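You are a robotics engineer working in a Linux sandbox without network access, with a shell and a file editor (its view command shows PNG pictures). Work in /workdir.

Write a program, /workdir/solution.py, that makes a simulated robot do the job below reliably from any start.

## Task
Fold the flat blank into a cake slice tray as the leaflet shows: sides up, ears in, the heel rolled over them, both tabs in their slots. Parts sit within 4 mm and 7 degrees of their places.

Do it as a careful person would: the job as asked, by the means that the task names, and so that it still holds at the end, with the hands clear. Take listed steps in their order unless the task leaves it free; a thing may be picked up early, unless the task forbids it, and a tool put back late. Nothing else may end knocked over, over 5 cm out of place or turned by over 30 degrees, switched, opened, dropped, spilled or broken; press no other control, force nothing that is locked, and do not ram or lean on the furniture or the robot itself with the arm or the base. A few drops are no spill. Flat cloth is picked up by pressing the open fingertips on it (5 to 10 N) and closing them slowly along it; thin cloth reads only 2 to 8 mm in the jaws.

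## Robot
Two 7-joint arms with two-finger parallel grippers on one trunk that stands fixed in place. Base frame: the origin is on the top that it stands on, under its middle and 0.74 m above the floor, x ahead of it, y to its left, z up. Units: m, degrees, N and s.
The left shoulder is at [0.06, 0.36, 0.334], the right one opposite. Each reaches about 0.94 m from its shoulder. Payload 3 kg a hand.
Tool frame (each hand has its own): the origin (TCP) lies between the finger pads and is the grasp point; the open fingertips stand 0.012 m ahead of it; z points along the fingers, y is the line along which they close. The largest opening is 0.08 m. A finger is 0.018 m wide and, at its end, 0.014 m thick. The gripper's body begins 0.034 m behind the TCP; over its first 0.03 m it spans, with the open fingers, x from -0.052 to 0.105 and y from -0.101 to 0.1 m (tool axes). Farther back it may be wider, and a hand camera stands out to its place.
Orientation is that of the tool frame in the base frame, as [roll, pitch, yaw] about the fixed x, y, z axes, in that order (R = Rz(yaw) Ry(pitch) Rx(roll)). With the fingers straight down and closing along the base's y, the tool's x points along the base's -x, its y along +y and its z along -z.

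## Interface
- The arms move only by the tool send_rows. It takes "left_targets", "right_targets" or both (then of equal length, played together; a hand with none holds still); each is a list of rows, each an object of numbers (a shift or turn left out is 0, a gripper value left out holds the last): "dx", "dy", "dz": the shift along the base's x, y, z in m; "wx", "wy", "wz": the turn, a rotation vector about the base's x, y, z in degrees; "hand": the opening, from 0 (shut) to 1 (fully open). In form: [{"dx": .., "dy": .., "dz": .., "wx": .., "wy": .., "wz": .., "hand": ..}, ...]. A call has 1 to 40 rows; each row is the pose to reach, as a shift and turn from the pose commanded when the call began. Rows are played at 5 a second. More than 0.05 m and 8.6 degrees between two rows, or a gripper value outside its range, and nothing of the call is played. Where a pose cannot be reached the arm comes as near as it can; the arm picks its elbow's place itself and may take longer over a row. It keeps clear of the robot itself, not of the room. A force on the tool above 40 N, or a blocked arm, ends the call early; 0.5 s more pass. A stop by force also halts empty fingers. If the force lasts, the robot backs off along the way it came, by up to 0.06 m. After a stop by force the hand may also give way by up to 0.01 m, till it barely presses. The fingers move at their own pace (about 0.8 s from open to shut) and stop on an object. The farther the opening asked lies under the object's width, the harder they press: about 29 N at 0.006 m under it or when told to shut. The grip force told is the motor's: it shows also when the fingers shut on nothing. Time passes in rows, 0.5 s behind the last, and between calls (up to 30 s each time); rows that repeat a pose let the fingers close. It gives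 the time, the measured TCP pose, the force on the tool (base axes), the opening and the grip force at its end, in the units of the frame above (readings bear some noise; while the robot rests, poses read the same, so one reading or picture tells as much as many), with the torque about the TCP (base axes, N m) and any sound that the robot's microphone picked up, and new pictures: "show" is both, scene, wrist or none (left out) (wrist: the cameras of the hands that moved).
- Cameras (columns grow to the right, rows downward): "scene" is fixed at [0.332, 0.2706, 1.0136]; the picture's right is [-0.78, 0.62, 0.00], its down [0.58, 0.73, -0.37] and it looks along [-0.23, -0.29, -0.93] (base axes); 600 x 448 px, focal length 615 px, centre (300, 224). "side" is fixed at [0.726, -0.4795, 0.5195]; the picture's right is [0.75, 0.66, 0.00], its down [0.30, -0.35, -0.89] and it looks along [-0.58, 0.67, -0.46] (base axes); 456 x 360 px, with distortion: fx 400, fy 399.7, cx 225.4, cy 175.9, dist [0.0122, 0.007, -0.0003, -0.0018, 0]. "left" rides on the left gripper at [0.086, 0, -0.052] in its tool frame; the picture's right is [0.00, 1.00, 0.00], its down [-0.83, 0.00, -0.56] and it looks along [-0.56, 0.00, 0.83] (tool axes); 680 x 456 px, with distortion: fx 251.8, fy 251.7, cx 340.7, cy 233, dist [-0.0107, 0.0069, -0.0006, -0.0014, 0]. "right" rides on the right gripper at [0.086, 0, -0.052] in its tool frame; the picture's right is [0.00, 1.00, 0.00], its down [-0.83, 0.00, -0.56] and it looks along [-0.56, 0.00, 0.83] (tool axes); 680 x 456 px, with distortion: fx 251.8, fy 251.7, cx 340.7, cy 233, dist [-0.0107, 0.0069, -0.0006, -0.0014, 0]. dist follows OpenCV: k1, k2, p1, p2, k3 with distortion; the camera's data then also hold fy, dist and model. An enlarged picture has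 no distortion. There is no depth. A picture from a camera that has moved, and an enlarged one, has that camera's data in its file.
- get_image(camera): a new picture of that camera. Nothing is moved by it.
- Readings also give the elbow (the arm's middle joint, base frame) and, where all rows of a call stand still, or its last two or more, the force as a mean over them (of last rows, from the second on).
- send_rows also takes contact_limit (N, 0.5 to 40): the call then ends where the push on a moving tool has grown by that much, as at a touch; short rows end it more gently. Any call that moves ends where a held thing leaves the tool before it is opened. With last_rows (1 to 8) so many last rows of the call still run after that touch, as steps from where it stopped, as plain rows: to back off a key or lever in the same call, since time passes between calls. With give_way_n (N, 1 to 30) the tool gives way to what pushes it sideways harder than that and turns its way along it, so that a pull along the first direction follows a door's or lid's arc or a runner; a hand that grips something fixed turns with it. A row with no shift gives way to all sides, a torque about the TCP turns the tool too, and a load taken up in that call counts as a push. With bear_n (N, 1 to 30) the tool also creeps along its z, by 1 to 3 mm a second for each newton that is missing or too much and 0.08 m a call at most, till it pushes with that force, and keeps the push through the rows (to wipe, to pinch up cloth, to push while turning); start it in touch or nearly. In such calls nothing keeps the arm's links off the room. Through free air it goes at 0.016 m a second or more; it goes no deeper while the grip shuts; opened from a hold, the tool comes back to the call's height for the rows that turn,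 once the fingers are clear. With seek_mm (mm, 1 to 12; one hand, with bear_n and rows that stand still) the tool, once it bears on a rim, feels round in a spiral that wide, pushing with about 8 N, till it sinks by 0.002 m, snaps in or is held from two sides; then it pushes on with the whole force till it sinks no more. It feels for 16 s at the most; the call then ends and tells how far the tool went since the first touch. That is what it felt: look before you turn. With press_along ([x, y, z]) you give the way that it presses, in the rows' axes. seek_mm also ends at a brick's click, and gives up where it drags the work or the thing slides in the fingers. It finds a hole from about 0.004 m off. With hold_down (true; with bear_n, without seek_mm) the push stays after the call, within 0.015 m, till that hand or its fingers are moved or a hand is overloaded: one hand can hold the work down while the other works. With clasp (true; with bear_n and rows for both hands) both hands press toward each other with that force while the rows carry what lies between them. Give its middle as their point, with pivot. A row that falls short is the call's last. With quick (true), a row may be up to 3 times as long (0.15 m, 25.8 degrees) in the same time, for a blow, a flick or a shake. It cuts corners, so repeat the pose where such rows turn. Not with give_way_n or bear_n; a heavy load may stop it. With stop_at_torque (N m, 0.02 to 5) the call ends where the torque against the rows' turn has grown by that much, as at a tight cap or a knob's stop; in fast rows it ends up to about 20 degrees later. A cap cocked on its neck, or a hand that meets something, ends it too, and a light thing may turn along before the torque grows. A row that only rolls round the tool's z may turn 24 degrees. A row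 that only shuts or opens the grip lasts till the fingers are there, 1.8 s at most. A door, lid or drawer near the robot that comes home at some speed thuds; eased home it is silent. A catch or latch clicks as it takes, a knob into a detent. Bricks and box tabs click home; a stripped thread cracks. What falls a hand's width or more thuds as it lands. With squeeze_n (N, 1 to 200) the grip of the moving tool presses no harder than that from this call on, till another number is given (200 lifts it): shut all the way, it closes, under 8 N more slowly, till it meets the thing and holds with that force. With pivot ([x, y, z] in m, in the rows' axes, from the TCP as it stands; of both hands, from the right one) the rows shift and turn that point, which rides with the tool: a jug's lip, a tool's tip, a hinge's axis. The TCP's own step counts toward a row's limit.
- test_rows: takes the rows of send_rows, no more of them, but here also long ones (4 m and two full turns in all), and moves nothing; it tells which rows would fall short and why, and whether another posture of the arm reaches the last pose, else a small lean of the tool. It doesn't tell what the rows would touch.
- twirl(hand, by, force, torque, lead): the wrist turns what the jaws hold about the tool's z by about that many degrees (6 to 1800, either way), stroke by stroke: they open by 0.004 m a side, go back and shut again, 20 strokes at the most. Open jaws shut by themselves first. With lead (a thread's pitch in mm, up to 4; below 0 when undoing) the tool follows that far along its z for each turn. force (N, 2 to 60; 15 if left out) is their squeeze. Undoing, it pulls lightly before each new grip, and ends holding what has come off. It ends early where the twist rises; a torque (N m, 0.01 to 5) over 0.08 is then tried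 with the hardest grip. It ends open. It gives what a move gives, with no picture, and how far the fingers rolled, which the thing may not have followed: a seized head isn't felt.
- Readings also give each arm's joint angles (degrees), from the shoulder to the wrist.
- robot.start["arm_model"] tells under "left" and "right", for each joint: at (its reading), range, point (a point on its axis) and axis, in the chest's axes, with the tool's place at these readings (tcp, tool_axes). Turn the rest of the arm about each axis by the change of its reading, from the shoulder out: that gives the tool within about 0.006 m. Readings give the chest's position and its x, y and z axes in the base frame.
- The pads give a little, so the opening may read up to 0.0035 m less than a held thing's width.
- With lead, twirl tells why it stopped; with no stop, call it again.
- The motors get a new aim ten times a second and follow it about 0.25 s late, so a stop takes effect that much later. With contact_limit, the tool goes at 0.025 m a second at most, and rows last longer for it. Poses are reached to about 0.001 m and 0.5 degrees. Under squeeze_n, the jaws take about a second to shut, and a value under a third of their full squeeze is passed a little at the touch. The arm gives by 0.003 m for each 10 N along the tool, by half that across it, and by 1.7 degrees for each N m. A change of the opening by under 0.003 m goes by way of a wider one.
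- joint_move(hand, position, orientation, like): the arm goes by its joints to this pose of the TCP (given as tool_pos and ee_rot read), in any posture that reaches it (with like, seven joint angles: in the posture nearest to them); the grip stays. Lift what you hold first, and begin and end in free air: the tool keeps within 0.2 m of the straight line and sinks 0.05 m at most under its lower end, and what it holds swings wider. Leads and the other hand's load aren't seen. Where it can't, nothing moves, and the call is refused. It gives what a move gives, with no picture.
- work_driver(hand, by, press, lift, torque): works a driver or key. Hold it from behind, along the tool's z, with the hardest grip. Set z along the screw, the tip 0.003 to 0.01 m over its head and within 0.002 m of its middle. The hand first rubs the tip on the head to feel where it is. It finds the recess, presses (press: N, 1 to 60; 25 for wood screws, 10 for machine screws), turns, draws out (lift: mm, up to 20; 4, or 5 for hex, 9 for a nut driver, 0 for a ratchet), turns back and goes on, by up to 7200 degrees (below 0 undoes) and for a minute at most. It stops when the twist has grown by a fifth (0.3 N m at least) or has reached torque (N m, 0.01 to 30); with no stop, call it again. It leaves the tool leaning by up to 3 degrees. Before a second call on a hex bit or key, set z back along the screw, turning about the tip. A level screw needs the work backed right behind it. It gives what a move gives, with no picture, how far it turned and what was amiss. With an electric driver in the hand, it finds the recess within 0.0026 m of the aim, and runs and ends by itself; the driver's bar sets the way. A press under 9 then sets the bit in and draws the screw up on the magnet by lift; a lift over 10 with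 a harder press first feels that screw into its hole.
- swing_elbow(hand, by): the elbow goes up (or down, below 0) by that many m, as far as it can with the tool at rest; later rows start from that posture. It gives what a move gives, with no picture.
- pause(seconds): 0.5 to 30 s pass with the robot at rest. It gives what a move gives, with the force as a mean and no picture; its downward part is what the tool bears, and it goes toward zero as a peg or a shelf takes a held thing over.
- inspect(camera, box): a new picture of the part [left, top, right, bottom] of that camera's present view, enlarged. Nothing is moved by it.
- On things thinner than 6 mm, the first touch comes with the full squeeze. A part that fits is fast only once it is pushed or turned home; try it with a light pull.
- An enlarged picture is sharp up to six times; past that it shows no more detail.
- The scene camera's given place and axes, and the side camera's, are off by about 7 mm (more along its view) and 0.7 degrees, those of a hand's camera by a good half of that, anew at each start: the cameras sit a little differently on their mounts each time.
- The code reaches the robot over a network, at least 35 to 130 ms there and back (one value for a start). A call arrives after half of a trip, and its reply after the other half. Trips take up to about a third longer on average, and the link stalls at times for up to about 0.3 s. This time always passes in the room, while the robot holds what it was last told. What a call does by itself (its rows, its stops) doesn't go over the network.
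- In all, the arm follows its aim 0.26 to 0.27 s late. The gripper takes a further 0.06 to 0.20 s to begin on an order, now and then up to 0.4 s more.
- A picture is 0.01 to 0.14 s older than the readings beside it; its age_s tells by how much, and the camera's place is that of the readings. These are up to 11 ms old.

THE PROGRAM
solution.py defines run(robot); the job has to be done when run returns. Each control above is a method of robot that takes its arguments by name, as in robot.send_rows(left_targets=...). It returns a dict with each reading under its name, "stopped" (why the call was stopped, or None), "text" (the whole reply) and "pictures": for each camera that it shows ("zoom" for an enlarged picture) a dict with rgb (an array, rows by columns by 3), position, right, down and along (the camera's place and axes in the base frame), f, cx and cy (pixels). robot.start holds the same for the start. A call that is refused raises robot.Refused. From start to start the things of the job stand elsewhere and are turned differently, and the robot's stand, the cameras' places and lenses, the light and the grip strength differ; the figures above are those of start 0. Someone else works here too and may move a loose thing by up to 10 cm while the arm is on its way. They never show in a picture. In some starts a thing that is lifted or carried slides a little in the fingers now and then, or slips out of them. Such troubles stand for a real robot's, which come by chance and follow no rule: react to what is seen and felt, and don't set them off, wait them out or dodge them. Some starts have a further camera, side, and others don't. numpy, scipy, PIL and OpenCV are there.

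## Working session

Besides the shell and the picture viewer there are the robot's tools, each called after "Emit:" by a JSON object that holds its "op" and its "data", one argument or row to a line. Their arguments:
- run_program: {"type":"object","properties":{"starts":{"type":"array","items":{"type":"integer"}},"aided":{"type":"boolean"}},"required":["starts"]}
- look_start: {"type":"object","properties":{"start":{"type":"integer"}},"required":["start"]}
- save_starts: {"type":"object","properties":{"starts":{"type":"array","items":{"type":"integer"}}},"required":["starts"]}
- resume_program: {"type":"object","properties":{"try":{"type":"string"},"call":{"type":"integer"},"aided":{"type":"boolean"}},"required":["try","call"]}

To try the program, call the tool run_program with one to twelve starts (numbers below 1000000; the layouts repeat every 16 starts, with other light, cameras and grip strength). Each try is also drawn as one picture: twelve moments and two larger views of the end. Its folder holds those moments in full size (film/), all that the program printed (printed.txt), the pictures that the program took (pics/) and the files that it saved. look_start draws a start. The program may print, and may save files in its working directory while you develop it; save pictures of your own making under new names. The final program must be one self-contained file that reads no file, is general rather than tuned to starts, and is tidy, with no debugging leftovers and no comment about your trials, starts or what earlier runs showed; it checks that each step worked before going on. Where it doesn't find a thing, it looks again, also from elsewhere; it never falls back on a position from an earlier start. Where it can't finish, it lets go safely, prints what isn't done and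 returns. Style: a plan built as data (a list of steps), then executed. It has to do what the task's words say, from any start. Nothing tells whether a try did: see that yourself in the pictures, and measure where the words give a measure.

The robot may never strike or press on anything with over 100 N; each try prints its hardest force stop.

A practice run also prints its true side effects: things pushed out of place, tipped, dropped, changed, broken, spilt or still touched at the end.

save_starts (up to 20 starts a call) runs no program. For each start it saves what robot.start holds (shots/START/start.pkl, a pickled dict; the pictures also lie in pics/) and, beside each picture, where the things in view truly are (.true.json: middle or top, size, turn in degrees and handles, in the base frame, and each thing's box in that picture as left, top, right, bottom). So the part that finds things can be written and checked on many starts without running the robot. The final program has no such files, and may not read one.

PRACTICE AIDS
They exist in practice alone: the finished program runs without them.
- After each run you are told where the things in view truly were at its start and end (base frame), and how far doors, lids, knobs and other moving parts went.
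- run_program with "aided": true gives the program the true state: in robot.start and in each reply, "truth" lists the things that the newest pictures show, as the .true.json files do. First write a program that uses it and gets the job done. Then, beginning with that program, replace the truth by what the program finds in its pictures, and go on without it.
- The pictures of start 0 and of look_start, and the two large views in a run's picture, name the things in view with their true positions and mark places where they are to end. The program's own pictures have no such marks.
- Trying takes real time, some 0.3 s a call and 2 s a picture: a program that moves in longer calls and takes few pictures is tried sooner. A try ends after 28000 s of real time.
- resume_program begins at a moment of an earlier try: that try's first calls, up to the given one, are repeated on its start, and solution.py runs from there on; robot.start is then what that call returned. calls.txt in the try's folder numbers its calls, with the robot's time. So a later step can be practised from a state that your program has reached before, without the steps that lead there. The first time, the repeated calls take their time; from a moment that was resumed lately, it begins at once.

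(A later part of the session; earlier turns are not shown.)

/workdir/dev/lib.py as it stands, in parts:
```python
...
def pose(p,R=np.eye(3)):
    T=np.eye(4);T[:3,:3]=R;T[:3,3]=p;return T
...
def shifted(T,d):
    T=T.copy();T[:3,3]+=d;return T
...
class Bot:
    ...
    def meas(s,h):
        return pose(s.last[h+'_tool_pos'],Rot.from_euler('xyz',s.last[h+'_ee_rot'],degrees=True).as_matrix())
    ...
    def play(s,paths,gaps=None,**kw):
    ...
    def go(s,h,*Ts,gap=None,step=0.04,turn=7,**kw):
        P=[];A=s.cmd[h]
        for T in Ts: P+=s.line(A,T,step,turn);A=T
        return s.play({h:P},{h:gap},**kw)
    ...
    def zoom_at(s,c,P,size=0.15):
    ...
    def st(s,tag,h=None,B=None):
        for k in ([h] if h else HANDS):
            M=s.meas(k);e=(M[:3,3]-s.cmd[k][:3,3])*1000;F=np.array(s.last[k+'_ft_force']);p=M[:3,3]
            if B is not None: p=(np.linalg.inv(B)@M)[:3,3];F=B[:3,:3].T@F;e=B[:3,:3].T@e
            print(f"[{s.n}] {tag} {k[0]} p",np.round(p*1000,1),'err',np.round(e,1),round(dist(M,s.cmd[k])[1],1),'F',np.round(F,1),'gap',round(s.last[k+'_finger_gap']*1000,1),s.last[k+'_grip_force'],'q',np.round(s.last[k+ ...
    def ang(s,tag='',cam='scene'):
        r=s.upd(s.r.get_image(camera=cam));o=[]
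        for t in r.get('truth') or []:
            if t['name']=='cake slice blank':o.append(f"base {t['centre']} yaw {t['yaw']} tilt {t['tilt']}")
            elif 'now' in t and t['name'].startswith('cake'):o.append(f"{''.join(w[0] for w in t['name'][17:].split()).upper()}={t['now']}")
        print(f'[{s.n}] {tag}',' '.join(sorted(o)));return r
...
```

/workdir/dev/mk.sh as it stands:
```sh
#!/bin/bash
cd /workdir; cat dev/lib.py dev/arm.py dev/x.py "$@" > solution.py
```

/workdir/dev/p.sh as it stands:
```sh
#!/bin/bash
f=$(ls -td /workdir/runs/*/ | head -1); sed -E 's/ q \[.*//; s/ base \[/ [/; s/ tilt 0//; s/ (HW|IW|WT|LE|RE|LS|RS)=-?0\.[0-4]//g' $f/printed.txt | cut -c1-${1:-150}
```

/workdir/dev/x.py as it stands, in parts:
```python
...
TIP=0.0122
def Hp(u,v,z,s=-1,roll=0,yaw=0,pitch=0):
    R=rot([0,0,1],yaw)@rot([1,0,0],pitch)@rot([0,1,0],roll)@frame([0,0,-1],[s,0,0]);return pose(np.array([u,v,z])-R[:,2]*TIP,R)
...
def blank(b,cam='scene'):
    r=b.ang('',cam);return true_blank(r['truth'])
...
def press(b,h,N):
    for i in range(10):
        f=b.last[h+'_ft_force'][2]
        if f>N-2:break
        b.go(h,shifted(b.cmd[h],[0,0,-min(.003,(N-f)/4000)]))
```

Emit:
{"op": "resume_program", "data": {
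  "try": "033_start12",
  "call": 80,
  "aided": true
}}

```text
start 12: the program ran to its end; ended at 184 s after 35 calls; force stops 0; side effects: slice inner is still touched; slice right side is still touched; slice left side is still touched; picture: runs/034_start12/film.png
truly, at the start (base frame, m): cake slice blank middle [0.219, 0.007, 0.001], turned -61.0 degrees; leaflet middle [0.525, -0.005, 0.133], turned -90.0 degrees
truly, at the end (base frame, m): cake slice blank middle [0.31, 0.107, 0.001], turned -21.0 degrees; cake slice blank inner wall middle [0.278, 0.02, 0.075], turned to 19.1 degrees (shut 90.0, open 0.0); cake slice blank wall top middle [0.27, -0.002, 0.055], turned to 62.5 degrees (shut 90.0, open 0.0); cake slice blank heel wall middle [0.274, 0.011, 0.027], turned to 60.2 degrees (shut 90.0, open 0.0); cake slice blank left ear middle [0.234, 0.043, 0.038], turned to 91.3 degrees (shut 107.0, open 0.0); cake slice blank right ear middle [0.324, 0.008, 0.037], turned to 90.7 degrees (shut 107.0, open 0.0); cake slice blank left side middle [0.273, 0.127, 0.028], turned to 63.1 degrees (shut 90.0, open 0.0); cake slice blank right side middle [0.35, 0.097, 0.028], turned to 66.0 degrees (shut 90.0, open 0.0); leaflet middle [0.525, -0.005, 0.133], turned -90.0 degrees
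truly, parts that move: cake slice blank inner wall turns from 90 (shut) to 0 (open) degrees: 0.1 at the start, 0.1 to 22.7 on the way, 19.1 at the end; cake slice blank wall top turns from 90 (shut) to 0 (open) degrees: -0.1 at the start, -0.1 to 62.6 on the way, 62.5 at the end; cake slice blank left side turns from 90 (shut) to 0 (open) degrees: 91.3 at the start, 62.3 to 91.3 on the way, 63.1 at the end; cake slice blank right side turns from 90 (shut) to 0 (open) degrees: 90.4 at the start, 64.2 to 90.5 on the way, 66 at the end; cake slice blank heel wall turns from 90 (shut) to 0 (open) degrees: -0.1 at the start, -0.2 to 60.2 on the way, 60.2 at the end; cake slice blank left ear turns from 107 (shut) to 0 (open) degrees: 91.4 at the start, 91.3 to 91.4 on the way, 91.3 at the end; cake slice blank right ear turns from 107 (shut) to 0 (open) degrees: 90.7 at the start, 90.7 to 90.7 on the way, 90.7 at the end
[2] press l p [337.7 186.8  21. ] err [-0.9 -0.8 -1.2] 0.3 F [-1.1  3.9 16.1] gap 44.3 0.8 q [ 28  17  -2 165 -23  -2 -61]
[3]  HW=-0.1 IW=6.5 LE=91.4 LS=64.3 RS=65.4 WT=11.6 base [0.308, 0.108, 0.001] yaw -21.0 tilt 0
[5] touch r p [-135.4   12.    19.9] err [0. 0. 0.] 0.0 F [-2.8 -0.5  0. ] gap 0.0 33.8 q [ 58  16  -6 167 -26  -4 -80]
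[6]  HW=-0.1 IW=6.6 LE=91.4 LS=64.2 RS=65.4 WT=11.7 base [0.308, 0.108, 0.001] yaw -22.0 tilt 0
[8] push r p [-129.4   12.5   31.3] err [-1.4  0.5  0.1] 0.2 F [-7.2 -1.   2.7] gap 0.0 33.9 q [ 52  13   0 167 -26  -1 -81]
[9]  HW=-0.2 IW=12.2 LE=91.4 LS=64.2 RS=65.4 WT=17.8 base [0.308, 0.109, 0.001] yaw -22.0 tilt 0
[11] push r p [-118.6   11.7   46.5] err [-0.6 -0.3  0.3] 0.2 F [-3.7  0.4  2. ] gap 0.0 34.2 q [ 45  10   9 167 -22   4 -84]
[12]  HW=-0.1 IW=18.3 LE=91.3 LS=64.1 RE=90.7 RS=65.4 WT=28.3 base [0.309, 0.109, 0.001] yaw -21.0 tilt 0
[14] push r p [-104.7   11.9   58. ] err [ 1.3 -0.1 -0.2] 0.2 F [-1.1 -0.4  1.1] gap 0.0 33.9 q [ 40   8  16 166 -17   7 -87]
[15]  HW=0.8 IW=22.3 LE=91.3 LS=64.1 RE=90.7 RS=65.4 WT=39.5 base [0.308, 0.108, 0.001] yaw -22.0 tilt 0
[17] push r p [-94.6  11.5  67.4] err [ 0.4 -0.5  0.2] 0.2 F [-1.5  0.3 -0.4] gap 0.0 34.2 q [ 38   6  19 164 -12  10 -90]
[18]  HW=5.0 IW=22.2 LE=91.3 LS=64.0 RE=90.7 RS=65.4 WT=45.4 base [0.309, 0.108, 0.001] yaw -21.0 tilt 0
[20] push r p [-78.3   8.2  81. ] err [ 0.7  0.2 -1.2] 0.2 F [-0.1  0.2  0. ] gap 0.0 34.5 q [ 36   5  22 162  -8  13 -94]
[21]  HW=13.8 IW=21.2 LE=91.3 LS=63.6 RE=90.7 RS=65.8 WT=51.2 base [0.31, 0.107, 0.001] yaw -21.0 tilt 0
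[23] push r p [-61.7   4.7  92.8] err [ 1.3  0.7 -0.4] 0.2 F [-1.   1.   0.4] gap 0.0 33.8 q [ 36   4  23 159  -5  17 -96]
[24]  HW=24.2 IW=20.0 LE=91.3 LS=62.7 RE=90.7 RS=66.6 base [0.311, 0.107, 0.001] yaw -20.0 tilt 1
[26] push r p [-37.3   0.1 103.5] err [ 1.7  0.1 -0.7] 0.2 F [-1.1 -0.4  0.2] gap 0.0 34.1 q [ 36   5  23 155  -5  20 -96]
[27]  HW=36.8 IW=19.5 LE=91.3 LS=62.3 RE=90.7 RS=66.8 WT=60.0 base [0.311, 0.107, 0.001] yaw -20.0 tilt 1
[29] push r p [-13.9   0.1 107.1] err [ 0.1  0.1 -0.1] 0.2 F [-1.3  1.1  0.2] gap 0.0 34.2 q [ 36   7  23 151  -7  22 -94]
[30]  HW=51.3 IW=19.0 LE=91.3 LS=62.7 RE=90.7 RS=66.4 WT=60.3 base [0.311, 0.107, 0.001] yaw -20.0 tilt 1
[32] push r p [  3.2   0.1 104.9] err [ 0.2  0.1 -0.3] 0.2 F [-2.1  0.7  0.9] gap 0.0 34.2 q [ 37  10  22 148  -9  23 -92]
[33]  HW=60.2 IW=19.1 LE=91.3 LS=63.1 RE=90.7 RS=66.0 WT=62.5 base [0.31, 0.107, 0.001] yaw -21.0 tilt 0
```

```bash
cd /workdir; dev/p.sh | head -8; python3 dev/m.py last 4 400 -8:
```

```text
[2] press l p [337.7 186.8  21. ] err [-0.9 -0.8 -1.2] 0.3 F [-1.1  3.9 16.1] gap 44.3 0.8
[3]  IW=6.5 LE=91.4 LS=64.3 RS=65.4 WT=11.6 [0.308, 0.108, 0.001] yaw -21.0
[5] touch r p [-135.4   12.    19.9] err [0. 0. 0.] 0.0 F [-2.8 -0.5  0. ] gap 0.0 33.8
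[6]  IW=6.6 LE=91.4 LS=64.2 RS=65.4 WT=11.7 [0.308, 0.108, 0.001] yaw -22.0
[8] push r p [-129.4   12.5   31.3] err [-1.4  0.5  0.1] 0.2 F [-7.2 -1.   2.7] gap 0.0 33.9
[9]  IW=12.2 LE=91.4 LS=64.2 RS=65.4 WT=17.8 [0.308, 0.109, 0.001] yaw -22.0
[11] push r p [-118.6   11.7   46.5] err [-0.6 -0.3  0.3] 0.2 F [-3.7  0.4  2. ] gap 0.0 34.2
[12]  IW=18.3 LE=91.3 LS=64.1 RE=90.7 RS=65.4 WT=28.3 [0.309, 0.109, 0.001] yaw -21.0
/workdir/runs/034_start12 ['124_right.png', '127_right.png', '131_right.png', '134_right.png', '138_right.png', '141_right.png', '142_scene.png', '143_zoom.png']
```

View /workdir/view/a.png

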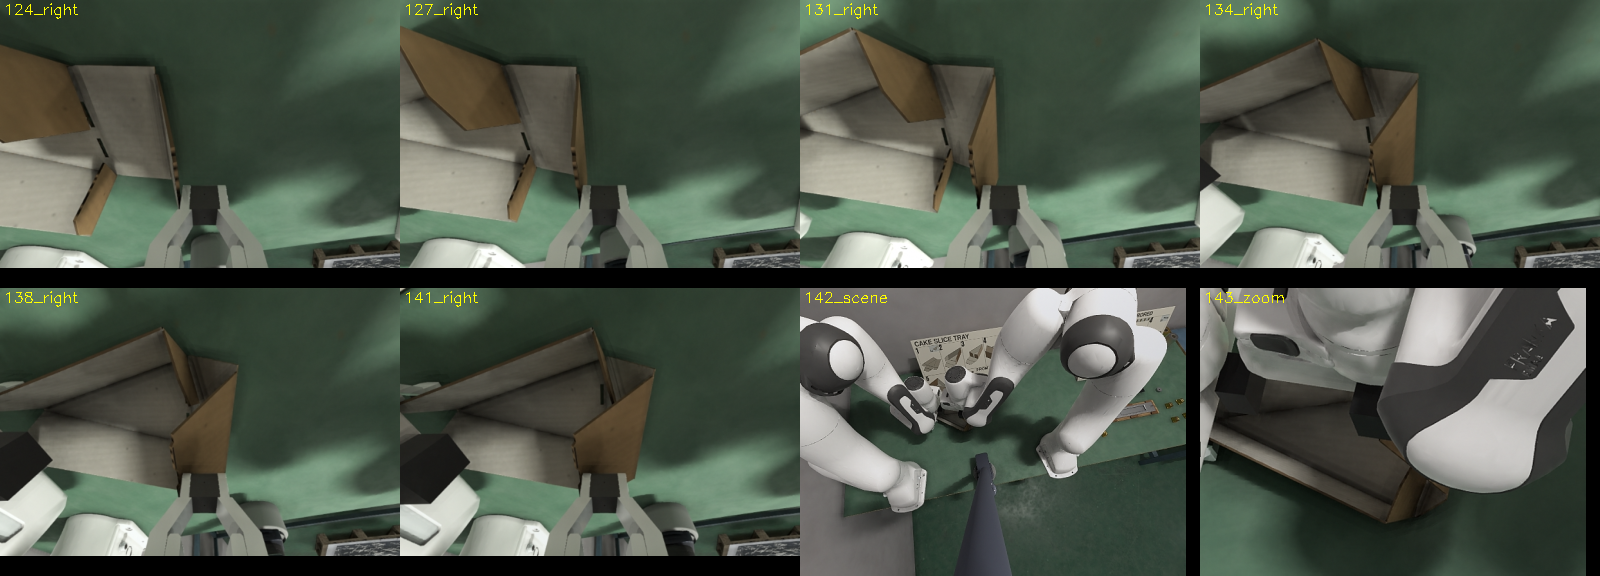

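```bash
cd /workdir
sed -n 90,93p runs/034*/calls.txt
cat > dev/e16.py <<'EOF'
def F1(B,u,z,v=0,gap=0,roll=0):
    R=Hp(0,0,0,roll=-roll);c=R[:3,:3]@[0,-(gap/2+.014),TIP]
    return B@pose(np.array([u,v,z])-c,R[:3,:3])
def run(robot):
    b=Bot(robot);H,T='right','left'
    B=blank(b,'right');U=B[:3,0]
    def mv(*W,step=.003):
        nonlocal w0
        P=[];G=[]
        for w in W:
            w=np.array(w,float);n=int(max(1,np.ceil(max(np.abs(w-w0)/[step,step,step,.008,3]))))
            for i in range(1,n+1):
                x=w0+(w-w0)*i/n;P.append(F1(B,*x));G.append(x[3])
            w0=w
        b.play({H:P},{H:G});b.st('push',H,B);b.ang('','right')
    w0=np.array([-.104,.034,.012,0,0])
    pol=lambda t,r=.084:(-r*np.cos(np.radians(t)),r*np.sin(np.radians(t)))
    mv((-.092,.044,.012,0,0),(-.078,.048,.008,0,0),(-.066,.051,.004,0,0))
    mv((*pol(48),0,0,0),(*pol(60),0,0,0))
    mv((*pol(75),0,.02,4),(*pol(90),0,.045,9))
    mv((*pol(105),0,.06,15))
    mv((*pol(113),0,.06,15))
    b.play({T:[b.cmd[T]]*10},{T:list(np.linspace(.04,0,10))},bear_n=8,squeeze_n=20);b.st('close',T,B);b.ang('','right')
    press(b,T,12);b.st('press',T,B);b.ang('','right')
    b.zoom_at('scene',B@[.03,0,0.03,1],.3)
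    mv((.043,.069,0,.045,15))
    mv((.044,.058,0,.038,15))
    mv((.040,.046,0,.031,10))
    mv((.034,.036,0,.024,5))
    mv((.028,.028,0,.017,0))
    b.zoom_at('scene',B@[.03,0,0.03,1],.3)
EOF
dev/mk.sh dev/e16.py
```

```text
90 155.6 s send_rows
91 157.2 s pause
92 157.2 s get_image
93 159.1 s send_rows
```

Emit:
{"op": "resume_program", "data": {
  "try": "034_start12",
  "call": 91,
  "aided": true
}}

```text
start 12: the program ran to its end; ended at 182 s after 28 calls; force stops 4, the hardest at 49 N; side effects: slice inner is still touched; slice right side is still touched; slice left side is still touched; picture: runs/035_start12/film.png
truly, at the start (base frame, m): cake slice blank middle [0.219, 0.007, 0.001], turned -61.0 degrees; leaflet middle [0.525, -0.005, 0.133], turned -90.0 degrees
truly, at the end (base frame, m): cake slice blank middle [0.31, 0.109, 0.001], turned -20.0 degrees; cake slice blank wall top middle [0.283, 0.037, 0.062], turned to 22.4 degrees (shut 90.0, open 0.0); cake slice blank inner wall middle [0.293, 0.063, 0.055], turned to 77.7 degrees (shut 90.0, open 0.0); cake slice blank heel wall middle [0.281, 0.031, 0.031], turned to 98.9 degrees (shut 90.0, open 0.0); cake slice blank left ear middle [0.243, 0.052, 0.034], turned to 122.9 degrees (shut 107.0, open 0.0); cake slice blank right ear middle [0.323, 0.023, 0.034], turned to 123.0 degrees (shut 107.0, open 0.0); cake slice blank left side middle [0.276, 0.126, 0.03], turned to 73.3 degrees (shut 90.0, open 0.0); cake slice blank right side middle [0.345, 0.1, 0.03], turned to 74.3 degrees (shut 90.0, open 0.0); leaflet middle [0.525, -0.005, 0.133], turned -90.0 degrees
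truly, parts that move: cake slice blank inner wall turns from 90 (shut) to 0 (open) degrees: 5.9 at the start, 5.9 to 97.2 on the way, 77.7 at the end; cake slice blank wall top turns from 90 (shut) to 0 (open) degrees: 11.4 at the start, 6.2 to 77.3 on the way, 22.4 at the end; cake slice blank right side turns from 90 (shut) to 0 (open) degrees: 64.2 at the start, 64.2 to 74.3 on the way, 74.3 at the end; cake slice blank left side turns from 90 (shut) to 0 (open) degrees: 66.5 at the start, 63.1 to 73.3 on the way, 73.3 at the end; cake slice blank heel wall turns from 90 (shut) to 0 (open) degrees: 0.3 at the start, -0.2 to 98.9 on the way, 98.9 at the end; cake slice blank left ear turns from 107 (shut) to 0 (open) degrees: 91.4 at the start, 91.3 to 122.9 on the way, 122.9 at the end; cake slice blank right ear turns from 107 (shut) to 0 (open) degrees: 90.7 at the start, 90.7 to 123 on the way, 123 at the end
 0.001] yaw -21.0 tilt 0
[10] push r p [-11.6   0.7  78.1] err [1.2 0.7 0.4] 0.4 F [-0.3  0.7  1. ] gap 60.5 0.0 q [ 47  14   9 157 -15  -5 -89]
[11]  HW=66.7 IW=18.9 LE=92.5 LS=63.6 RE=93.6 RS=65.6 WT=76.2 base [0.31, 0.107, 0.001] yaw -21.0 tilt 0
[12] close l p [170.2   0.7  23.6] err [0. 0. 0.] 0.0 F [ 0.9 -2.4  2.8] gap 33.2 19.2 q [ 29  16  -3 165 -23  -2 -60]
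[13]  HW=65.8 IW=18.9 LE=95.4 LS=69.8 RE=96.7 RS=72.1 WT=77.3 base [0.31, 0.108, 0.001] yaw -20.0 tilt 0
[14] press l p [170.1   0.5  23.3] err [-0.2 -0.2  2. ] 0.1 F [ 3.   2.5 21.3] gap 33.2 19.1 q [ 29  16  -3 165 -23  -2 -60]
[15]  HW=66.0 IW=18.9 LE=95.5 LS=69.9 RE=96.8 RS=72.1 WT=77.1 base [0.31, 0.108, 0.001] yaw -20.0 tilt 0
[18] push r p [ 5.4  0.5 76.6] err [0.8 0.5 5.3] 0.3 F [-5.6  2.7 18.1] gap 45.4 0.5 q [ 48  16   8 154 -14  -4 -89]
[19]  HW=76.8 IW=18.0 LE=103.6 LS=70.2 RE=102.1 RS=72.5 WT=74.0 base [0.31, 0.109, 0.001] yaw -20.0 tilt 0
   ! 20 stopped in row 4 (right hand): the force on the tool passed its limit at 44 N (the readings are from after the stop); the commanded pose is now the measured one []
[20] push r p [13.   0.7 77.6] err [0. 0. 0.] 0.0 F [-1.2  0.1  5.5] gap 39.4 0.2 q [ 47  16  10 153 -15  -3 -89]
[21]  HW=87.3 IW=20.0 LE=106.8 LS=71.6 RE=105.5 RS=73.3 WT=62.1 base [0.31, 0.109, 0.001] yaw -20.0 tilt 0
   ! 22 stopped in row 3 (right hand): the force on the tool passed its limit at 49 N (the readings are from after the stop); the commanded pose is now the measured one []
[22] push r p [14.1  1.2 77.1] err [0. 0. 0.] 0.0 F [-0.1  0.5  5.7] gap 36.7 1.1 q [ 47  16  10 153 -15  -3 -88]
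[23]  HW=89.8 IW=20.5 LE=109.5 LS=71.7 RE=108.5 RS=73.4 WT=59.2 base [0.31, 0.109, 0.001] yaw -20.0 tilt 0
   ! 24 stopped in row 3 (right hand): the force on the tool passed its limit at 44 N (the readings are from after the stop); the commanded pose is now the measured one []
[24] push r p [16.9  0.3 67.9] err [0. 0. 0.] 0.0 F [ 0.8 -0.3  6.8] gap 26.7 5.0 q [ 48  18   9 150 -15   1 -88]
[25]  HW=97.8 IW=78.6 LE=120.3 LS=72.4 RE=118.8 RS=74.3 WT=20.8 base [0.31, 0.109, 0.001] yaw -20.0 tilt 0
   ! 26 stopped in row 2 (right hand): the force on the tool passed its limit at 46 N (the readings are from after the stop); the commanded pose is now the measured one []
[26] push r p [18.1  0.5 67.9] err [0. 0. 0.] 0.0 F [-2.8 -0.8  6.3] gap 23.4 17.2 q [ 47  18  11 148 -14   6 -88]
[27]  HW=98.8 IW=92.5 LE=120.2 LS=72.9 RE=122.6 RS=74.2 WT=10.0 base [0.31, 0.11, 0.001] yaw -20.0 tilt 0
```

```bash
cd /workdir; dev/p.sh | head -8; python3 dev/m.py last 4 400 -12:
```

```text
[1]  IW=18.3 LE=91.3 LS=64.1 RE=90.7 RS=65.4 WT=28.3 [0.309, 0.109, 0.001] yaw -21.0
[2] push r p [-78.4   4.7  63.1] err [ 1.6  0.7 -0.1] 0.4 F [-1.6  1.9  0.7] gap 0.0 34.1
[3]  HW=2.3 IW=23.3 LE=91.3 LS=63.8 RE=90.7 RS=65.6 WT=62.9 [0.31, 0.108, 0.001] yaw -21.0
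[4] push r p [-54.8   0.7  83.8] err [ 1.2  0.7 -1.1] 0.4 F [-1.1  0.6  0.1] gap 0.0 34.7
[5]  HW=22.9 IW=20.6 LE=91.3 LS=63.1 RE=90.7 RS=66.2 WT=66.8 [0.31, 0.107, 0.001] yaw -21.0
[6] push r p [-36.9   0.9  89.9] err [ 1.1  0.9 -0.4] 0.4 F [-0.9 -0.7  0.1] gap 44.9 0.0
[7]  HW=48.1 IW=19.4 LE=91.3 LS=63.6 RE=90.7 RS=65.6 WT=73.3 [0.31, 0.108, 0.001] yaw -21.0
[8] push r p [-23.1   0.8  81. ] err [ 0.8  0.8 -0.5] 0.3 F [-0.3  1.   0.5] gap 62.4 0.1
/workdir/runs/035_start12 ['129_right.png', '131_right.png', '133_right.png', '135_right.png', '136_scene.png', '137_zoom.png', '139_right.png', '141_right.png', '143_right.png', '145_right.png', '147_right.png', '148_zoom.png']
```

View /workdir/view/a.png

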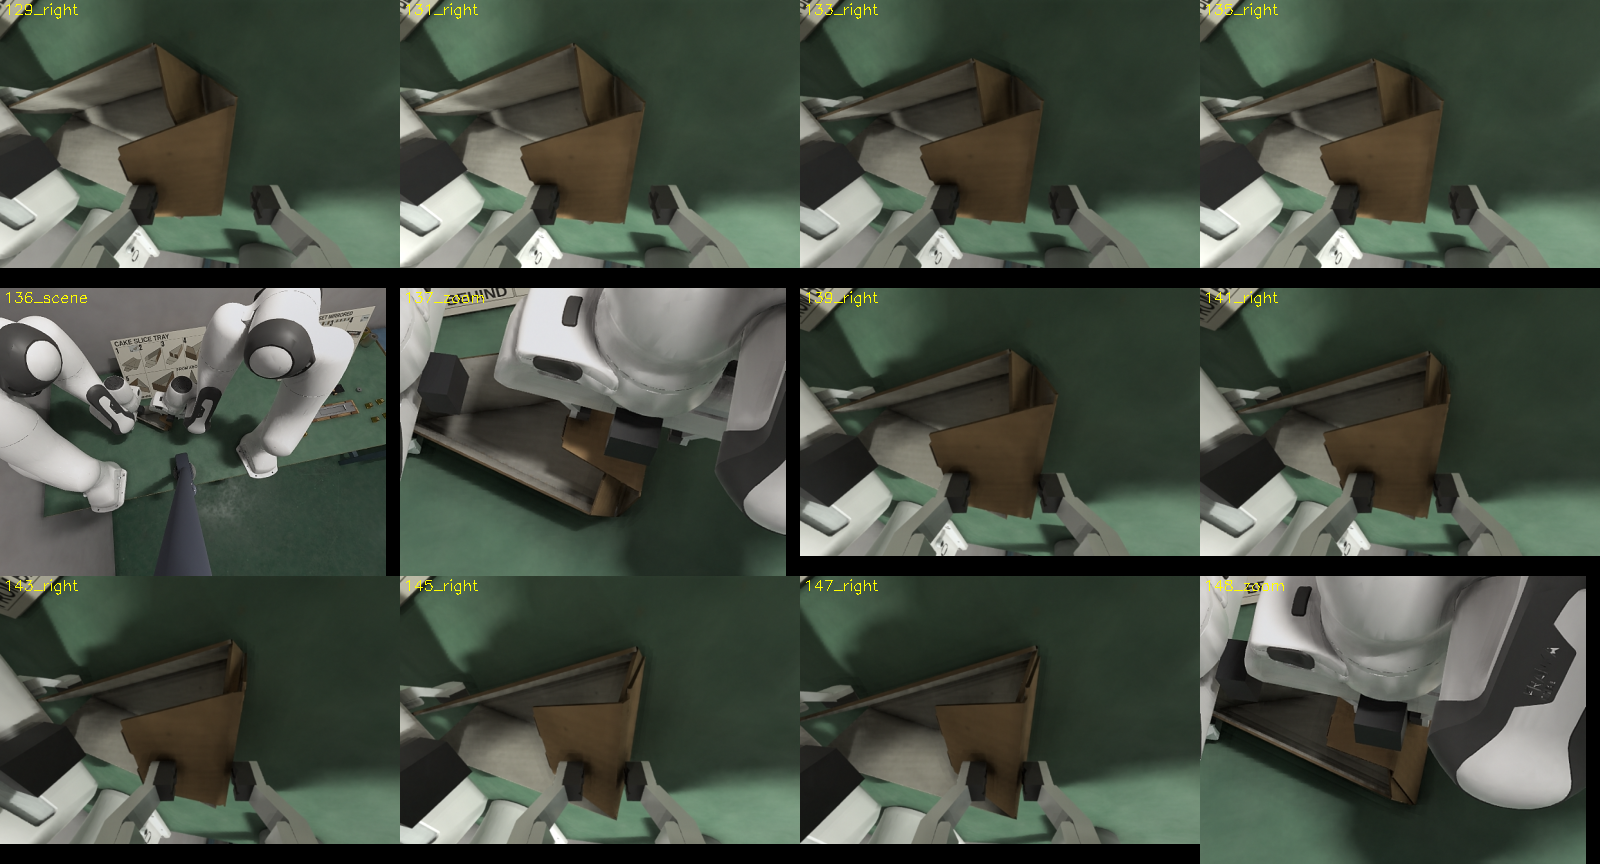

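```bash
cd /workdir
python3 - <<'EOF'
s=open('dev/e16.py').read()
i=s.index("    w0=np.array([-.104");
s=s[:i]+'''    pol=lambda t,r=.084:(-r*np.cos(np.radians(t)),r*np.sin(np.radians(t)))
    w0=np.array((*pol(113),0,.06,15))
    T0=b.meas(T);b.play({T:[shifted(T0,[0,0,.008]),shifted(T0,[0,0,.013])]});b.st('up',T,B);b.ang('','right')
    b.play({T:[b.cmd[T]]*6},{T:0},squeeze_n=12);b.st('close',T,B);b.ang('','right')
    press(b,T,12);b.st('press',T,B);B=blank(b,'right')
    b.zoom_at('scene',B@[.03,0,0.03,1],.3)
    mv((.043,.073,0,.05,15))
    mv((.046,.069,0,.037,15))
    mv((.044,.058,0,.034,15))
    mv((.040,.046,0,.029,10))
    mv((.034,.036,0,.023,5))
    mv((.028,.028,0,.016,0))
    b.zoom_at('scene',B@[.03,0,0.03,1],.3)
'''
s=s.replace("b.play({H:P},{H:G});b.st('push',H,B);b.ang('','right')","r=b.play({H:P},{H:G});b.st('push',H,B);b.ang('','right')\n        assert not r['stopped']")
open('dev/e16.py','w').write(s)
EOF
dev/mk.sh dev/e16.py
```

```text
(no output)
```

Emit:
{"op": "resume_program", "data": {
  "try": "035_start12",
  "call": 102,
  "aided": true
}}

```text
start 12: the program crashed; ended at 187 s after 21 calls; force stops 1, the hardest at 43 N; side effects: slice heel is still touched; slice inner is still touched; slice right side is still touched; slice left side is still touched; picture: runs/036_start12/film.png
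truly, at the start (base frame, m): cake slice blank middle [0.219, 0.007, 0.001], turned -61.0 degrees; leaflet middle [0.525, -0.005, 0.133], turned -90.0 degrees
truly, at the end (base frame, m): cake slice blank middle [0.311, 0.108, 0.001], turned -19.0 degrees; cake slice blank wall top middle [0.285, 0.033, 0.063], turned to 29.9 degrees (shut 90.0, open 0.0); cake slice blank inner wall middle [0.294, 0.059, 0.055], turned to 74.8 degrees (shut 90.0, open 0.0); cake slice blank heel wall middle [0.284, 0.028, 0.031], turned to 95.5 degrees (shut 90.0, open 0.0); cake slice blank left ear middle [0.245, 0.046, 0.035], turned to 111.3 degrees (shut 107.0, open 0.0); cake slice blank right ear middle [0.325, 0.018, 0.035], turned to 111.3 degrees (shut 107.0, open 0.0); cake slice blank right side middle [0.348, 0.1, 0.03], turned to 73.3 degrees (shut 90.0, open 0.0); cake slice blank left side middle [0.278, 0.124, 0.03], turned to 73.5 degrees (shut 90.0, open 0.0); leaflet middle [0.525, -0.005, 0.133], turned -90.0 degrees
truly, parts that move: cake slice blank inner wall turns from 90 (shut) to 0 (open) degrees: 18.3 at the start, 18.3 to 86 on the way, 74.8 at the end; cake slice blank wall top turns from 90 (shut) to 0 (open) degrees: 28.3 at the start, 12.9 to 77.9 on the way, 29.9 at the end; cake slice blank left side turns from 90 (shut) to 0 (open) degrees: 64.2 at the start, 63.1 to 73.5 on the way, 73.5 at the end; cake slice blank right side turns from 90 (shut) to 0 (open) degrees: 65.4 at the start, 65.4 to 73.6 on the way, 73.3 at the end; cake slice blank heel wall turns from 90 (shut) to 0 (open) degrees: -0.1 at the start, -0.1 to 95.5 on the way, 95.5 at the end; cake slice blank left ear turns from 107 (shut) to 0 (open) degrees: 91.3 at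 the start, 91.3 to 123.4 on the way, 111.3 at the end; cake slice blank right ear turns from 107 (shut) to 0 (open) degrees: 90.7 at the start, 90.7 to 111.3 on the way, 111.3 at the end
: the held thing left the tool; the commanded pose is now the measured one []
[2] up l p [172.1   3.3  23.7] err [0. 0. 0.] 0.0 F [0.2 0.1 0.4] gap 44.2 0.9 q [ 28  16  -2 165 -23  -1 -61]
[3]  HW=66.0 IW=18.7 LE=92.3 LS=63.4 RE=93.9 RS=67.0 WT=76.7 base [0.31, 0.109, 0.001] yaw -20.0 tilt 0
[4] close l p [172.1   3.3  24. ] err [0.  0.  0.3] 0.2 F [0.3 0.  0.5] gap 33.0 9.3 q [ 28  16  -2 165 -23  -2 -61]
[5]  HW=65.1 IW=18.4 LE=95.8 LS=71.0 RE=97.0 RS=73.2 WT=77.9 base [0.31, 0.109, 0.001] yaw -20.0 tilt 0
[8] press l p [172.2   2.8  23.9] err [ 0.1 -0.5  4.5] 0.2 F [ 0.7  1.9 12.3] gap 33.0 9.3 q [ 28  16  -2 165 -23  -2 -61]
[9]  HW=65.1 IW=18.4 LE=95.8 LS=71.2 RE=96.9 RS=73.1 WT=77.7 base [0.31, 0.109, 0.001] yaw -20.0 tilt 0
[12] push r p [ 1.9 -0.7 76. ] err [-0.3 -0.7  1.3] 0.1 F [0.1 0.5 2. ] gap 50.4 0.5 q [ 46  16  10 155 -15  -5 -90]
[13]  HW=71.5 IW=18.9 LE=102.7 LS=70.8 RE=101.1 RS=73.6 WT=77.6 base [0.311, 0.109, 0.001] yaw -19.0 tilt 0
[14] push r p [11.5 -0.9 74.5] err [ 0.1 -0.9  2.1] 0.1 F [-0.3 -0.1  5.7] gap 38.0 1.8 q [ 46  17  10 153 -15  -4 -90]
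[15]  HW=87.0 IW=21.8 LE=112.7 LS=71.0 RE=110.4 RS=73.4 WT=64.8 base [0.311, 0.109, 0.001] yaw -19.0 tilt 0
[16] push r p [13.8 -0.9 68. ] err [ 2.9 -0.9  6.2] 1.3 F [ 5.3  1.5 12.6] gap 35.3 7.6 q [ 49  18   7 153 -16  -7 -89]
[17]  HW=91.2 IW=62.2 LE=118.4 LS=71.4 RE=106.4 RS=73.2 WT=34.5 base [0.311, 0.109, 0.001] yaw -19.0 tilt 0
[18] push r p [16.9 -1.  66.8] err [ 7.1 -1.  13.7] 2.3 F [ 8.7  2.2 29.1] gap 33.2 14.5 q [ 48  18   9 150 -15   0 -89]
[19]  HW=94.9 IW=86.0 LE=123.4 LS=72.1 RE=107.7 RS=72.8 WT=12.9 base [0.311, 0.108, 0.001] yaw -19.0 tilt 0
   ! 20 stopped in row 4 (right hand): the force on the tool passed its limit at 43 N (the readings are from after the stop); the commanded pose is now the measured one []
[20] push r p [18.  -0.9 66.5] err [0. 0. 0.] 0.0 F [0.7 0.5 0.1] gap 44.5 0.0 q [ 47  18  10 149 -14   4 -90]
[21]  HW=95.4 IW=75.0 LE=111.2 LS=73.5 RE=111.0 RS=73.3 WT=29.5 base [0.311, 0.108, 0.001] yaw -19.0 tilt 0
Traceback (most recent call last):
  File "solution.py", line 295, in run
    mv((.034,.036,0,.023,5))
    ~~^^^^^^^^^^^^^^^^^^^^^^
  File "solution.py", line 284, in mv
    assert not r['stopped']
           ^^^^^^^^^^^^^^^^
AssertionError
```

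```bash
cd /workdir; dev/p.sh | head -8; python3 dev/m.py last 4 400 -12:
```

```text
[1]  HW=66.7 IW=18.9 LE=92.5 LS=63.6 RE=93.6 RS=65.6 WT=76.2 [0.31, 0.107, 0.001] yaw -21.0
   ! 2 stopped in row 2 (left hand): the held thing left the tool; the commanded pose is now the measured one []
[2] up l p [172.1   3.3  23.7] err [0. 0. 0.] 0.0 F [0.2 0.1 0.4] gap 44.2 0.9
[3]  HW=66.0 IW=18.7 LE=92.3 LS=63.4 RE=93.9 RS=67.0 WT=76.7 [0.31, 0.109, 0.001] yaw -20.0
[4] close l p [172.1   3.3  24. ] err [0.  0.  0.3] 0.2 F [0.3 0.  0.5] gap 33.0 9.3
[5]  HW=65.1 IW=18.4 LE=95.8 LS=71.0 RE=97.0 RS=73.2 WT=77.9 [0.31, 0.109, 0.001] yaw -20.0
[8] press l p [172.2   2.8  23.9] err [ 0.1 -0.5  4.5] 0.2 F [ 0.7  1.9 12.3] gap 33.0 9.3
[9]  HW=65.1 IW=18.4 LE=95.8 LS=71.2 RE=96.9 RS=73.1 WT=77.7 [0.31, 0.109, 0.001] yaw -20.0
/workdir/runs/036_start12 ['132_right.png', '133_right.png', '135_right.png', '137_right.png', '142_right.png', '143_scene.png', '144_zoom.png', '146_right.png', '148_right.png', '150_right.png', '152_right.png', '154_right.png']
```

View /workdir/view/a.png

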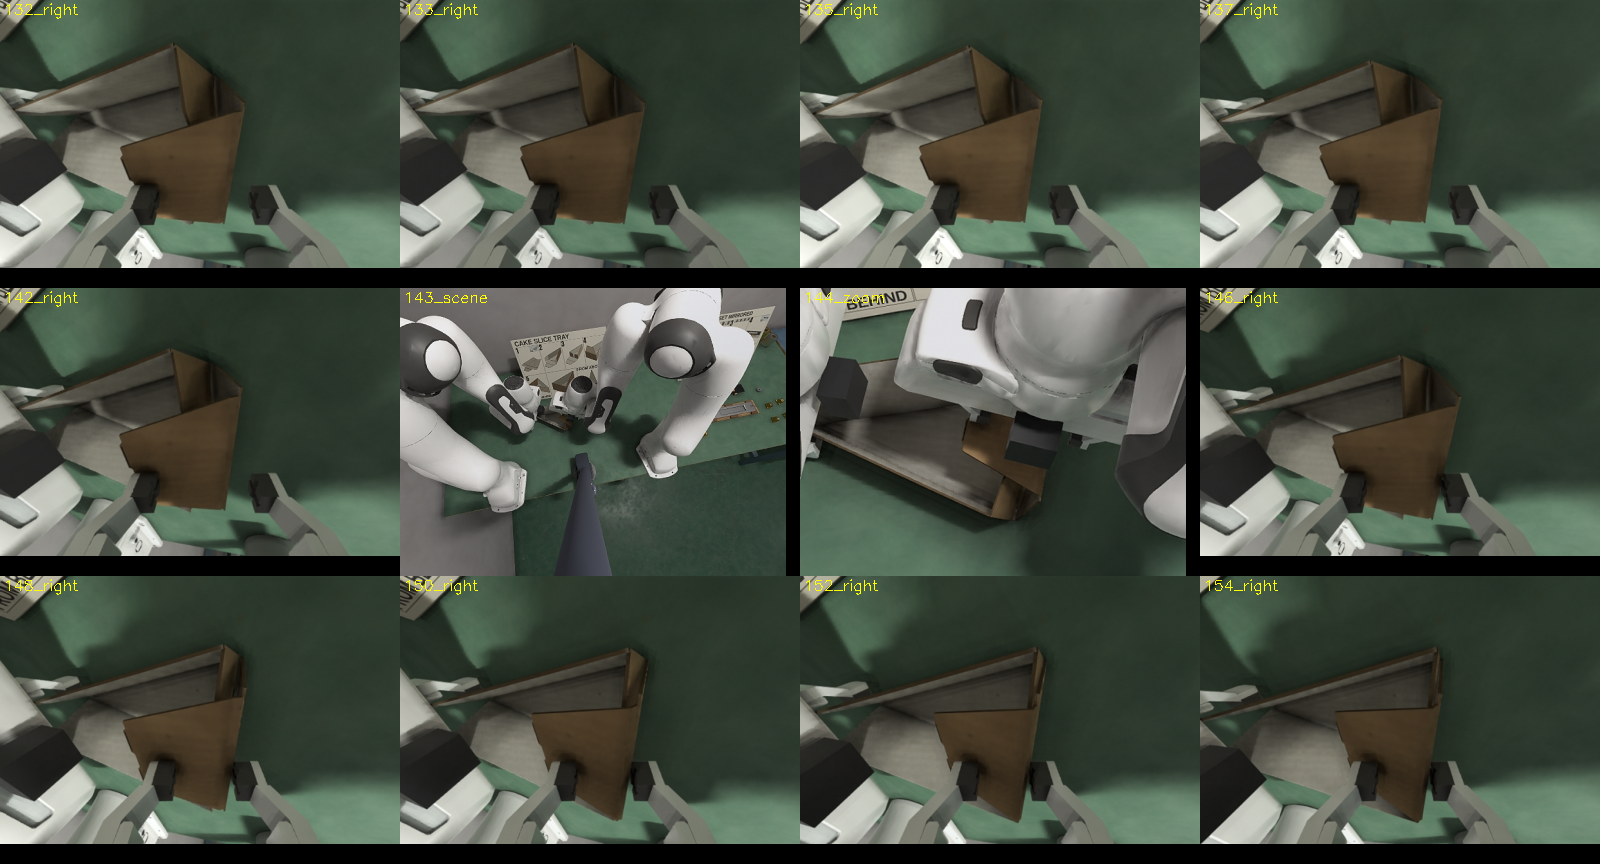

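```bash
cd /workdir
python3 - <<'EOF'
s=open('dev/e16.py').read()
s=s.replace("T0=b.meas(T);b.play({T:[shifted(T0,[0,0,.008]),shifted(T0,[0,0,.013])]});","T0=b.meas(T)\n    while b.go(T,shifted(T0,[0,0,.013]))['stopped']:pass\n    ")
open('dev/e16.py','w').write(s)
EOF
dev/mk.sh dev/e16.py
```

```text
(no output)
```

Emit:
{"op": "resume_program", "data": {
  "try": "035_start12",
  "call": 102,
  "aided": true
}}

```text
start 12: the program ran to its end; ended at 190 s after 25 calls; force stops 0; side effects: slice heel is still touched; slice inner is still touched; slice right side is still touched; slice left side is still touched; picture: runs/037_start12/film.png
truly, at the start (base frame, m): cake slice blank middle [0.219, 0.007, 0.001], turned -61.0 degrees; leaflet middle [0.525, -0.005, 0.133], turned -90.0 degrees
truly, at the end (base frame, m): cake slice blank middle [0.313, 0.11, 0.001], turned -20.0 degrees; cake slice blank inner wall middle [0.287, 0.04, 0.033], turned to 56.1 degrees (shut 90.0, open 0.0); cake slice blank heel wall middle [0.283, 0.027, 0.031], turned to 89.9 degrees (shut 90.0, open 0.0); cake slice blank wall top middle [0.284, 0.03, 0.06], turned to 105.9 degrees (shut 90.0, open 0.0); cake slice blank left ear middle [0.253, 0.041, 0.03], turned to 107.0 degrees (shut 107.0, open 0.0); cake slice blank right ear middle [0.314, 0.018, 0.029], turned to 107.5 degrees (shut 107.0, open 0.0); cake slice blank left side middle [0.286, 0.121, 0.031], turned to 90.1 degrees (shut 90.0, open 0.0); cake slice blank right side middle [0.339, 0.101, 0.031], turned to 91.7 degrees (shut 90.0, open 0.0); leaflet middle [0.525, -0.005, 0.133], turned -90.0 degrees
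truly, parts that move: cake slice blank inner wall turns from 90 (shut) to 0 (open) degrees: 18.9 at the start, 16.2 to 56.1 on the way, 56.1 at the end; cake slice blank wall top turns from 90 (shut) to 0 (open) degrees: 76.2 at the start, 71.8 to 106.2 on the way, 105.9 at the end; cake slice blank heel wall turns from 90 (shut) to 0 (open) degrees: 66.7 at the start, 63 to 90 on the way, 89.9 at the end; cake slice blank left ear turns from 107 (shut) to 0 (open) degrees: 92.5 at the start, 92.5 to 107 on the way, 107 at the end; cake slice blank right ear turns from 107 (shut) to 0 (open) degrees: 93.6 at the start, 93.6 to 107.5 on the way, 107.5 at the end; cake slice blank left side turns from 90 (shut) to 0 (open) degrees: 63.6 at the start, 63.1 to 90.1 on the way, 90.1 at the end; cake slice blank right side turns from 90 (shut) to 0 (open) degrees: 65.6 at the start, 65.6 to 92 on the way, 91.7 at the end
[1]  HW=66.7 IW=18.9 LE=92.5 LS=63.6 RE=93.6 RS=65.6 WT=76.2 base [0.31, 0.107, 0.001] yaw -21.0 tilt 0
   ! 2 stopped in row 1 (left hand): the held thing left the tool; the commanded pose is now the measured one []
[3] up l p [172.6   1.7  33.6] err [ 1.   0.3 -0.5] 0.3 F [-0.1  0.5 -0.2] gap 44.1 0.2 q [ 25  14   0 166 -23   0 -62]
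[4]  HW=68.1 IW=19.0 LE=94.6 LS=63.1 RE=95.1 RS=67.1 WT=76.1 base [0.311, 0.109, 0.005] yaw -21.0 tilt 2
[5] close l p [172.4   1.7  33.1] err [ 0.7  0.3 -1. ] 0.2 F [-0.4  0.2  0.4] gap 14.7 11.4 q [ 25  14   0 166 -23   0 -61]
[6]  HW=63.5 IW=18.7 LE=105.5 LS=89.8 RE=106.4 RS=92.0 WT=78.0 base [0.312, 0.112, 0.002] yaw -20.0 tilt 1
[9] press l p [171.7   1.6  30.6] err [0.1 0.1 2.8] 0.4 F [ 0.7  2.2 11.1] gap 14.7 11.8 q [ 26  14   0 166 -23  -1 -61]
[10]  HW=63.5 IW=18.7 LE=105.5 LS=89.8 RE=106.4 RS=92.0 WT=77.7 base [0.311, 0.111, 0.001] yaw -20.0 tilt 0
[13] push r p [ 1.9 -1.  75. ] err [-0.3 -1.   0.3] 0.3 F [-0.6 -0.7  1. ] gap 50.1 0.7 q [ 46  16  10 154 -15  -5 -90]
[14]  HW=72.4 IW=18.2 LE=106.0 LS=89.8 RE=106.6 RS=92.0 WT=78.6 base [0.313, 0.11, 0.001] yaw -20.0 tilt 0
[15] push r p [11.4 -0.3 72.8] err [-0.  -0.3  0.4] 0.3 F [-1.1  1.  -0.5] gap 37.4 0.3 q [ 47  17   9 153 -15  -4 -89]
[16]  HW=87.7 IW=16.2 LE=106.8 LS=89.8 RE=107.0 RS=92.0 WT=71.8 base [0.313, 0.11, 0.001] yaw -20.0 tilt 0
[17] push r p [10.9 -0.5 62.4] err [-0.  -0.5  0.6] 0.2 F [ 0.2 -0.7  1.1] gap 34.3 0.3 q [ 49  19   7 152 -15  -6 -89]
[18]  HW=89.3 IW=18.3 LE=106.9 LS=89.9 RE=107.0 RS=91.9 WT=87.3 base [0.313, 0.11, 0.001] yaw -20.0 tilt 0
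[19] push r p [10.  -0.4 53.9] err [ 0.2 -0.4  0.8] 0.1 F [0.2 0.2 1.2] gap 29.0 1.0 q [ 49  20   8 150 -15   1 -89]
[20]  HW=89.3 IW=23.5 LE=106.9 LS=89.9 RE=107.0 RS=91.9 WT=103.2 base [0.313, 0.11, 0.001] yaw -20.0 tilt 0
[21] push r p [ 8.1 -0.  46.2] err [ 0.6 -0.   0.3] 0.4 F [1.3 0.4 1.5] gap 22.4 0.9 q [ 49  21   8 147 -15   7 -89]
[22]  HW=90.0 IW=42.1 LE=107.0 LS=90.1 RE=107.5 RS=91.7 WT=106.2 base [0.313, 0.11, 0.001] yaw -20.0 tilt 0
[23] push r p [ 6.5 -0.4 41.6] err [ 0.5 -0.4  1.4] 0.2 F [-0.2  0.5  2.6] gap 16.2 2.6 q [ 48  21   9 144 -14  15 -89]
[24]  HW=89.9 IW=56.1 LE=107.0 LS=90.1 RE=107.5 RS=91.7 WT=105.9 base [0.313, 0.11, 0.001] yaw -20.0 tilt 0
```

```bash
cd /workdir; dev/p.sh | head -8; python3 dev/m.py last 4 400 -12:
```

```text
[1]  HW=66.7 IW=18.9 LE=92.5 LS=63.6 RE=93.6 RS=65.6 WT=76.2 [0.31, 0.107, 0.001] yaw -21.0
   ! 2 stopped in row 1 (left hand): the held thing left the tool; the commanded pose is now the measured one []
[3] up l p [172.6   1.7  33.6] err [ 1.   0.3 -0.5] 0.3 F [-0.1  0.5 -0.2] gap 44.1 0.2
[4]  HW=68.1 IW=19.0 LE=94.6 LS=63.1 RE=95.1 RS=67.1 WT=76.1 [0.311, 0.109, 0.005] yaw -21.0 tilt 2
[5] close l p [172.4   1.7  33.1] err [ 0.7  0.3 -1. ] 0.2 F [-0.4  0.2  0.4] gap 14.7 11.4
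[6]  HW=63.5 IW=18.7 LE=105.5 LS=89.8 RE=106.4 RS=92.0 WT=78.0 [0.312, 0.112, 0.002] yaw -20.0 tilt 1
[9] press l p [171.7   1.6  30.6] err [0.1 0.1 2.8] 0.4 F [ 0.7  2.2 11.1] gap 14.7 11.8
[10]  HW=63.5 IW=18.7 LE=105.5 LS=89.8 RE=106.4 RS=92.0 WT=77.7 [0.311, 0.111, 0.001] yaw -20.0
/workdir/runs/037_start12 ['137_right.png', '139_right.png', '143_right.png', '145_scene.png', '146_zoom.png', '148_right.png', '150_right.png', '152_right.png', '154_right.png', '156_right.png', '159_right.png', '160_zoom.png']
```

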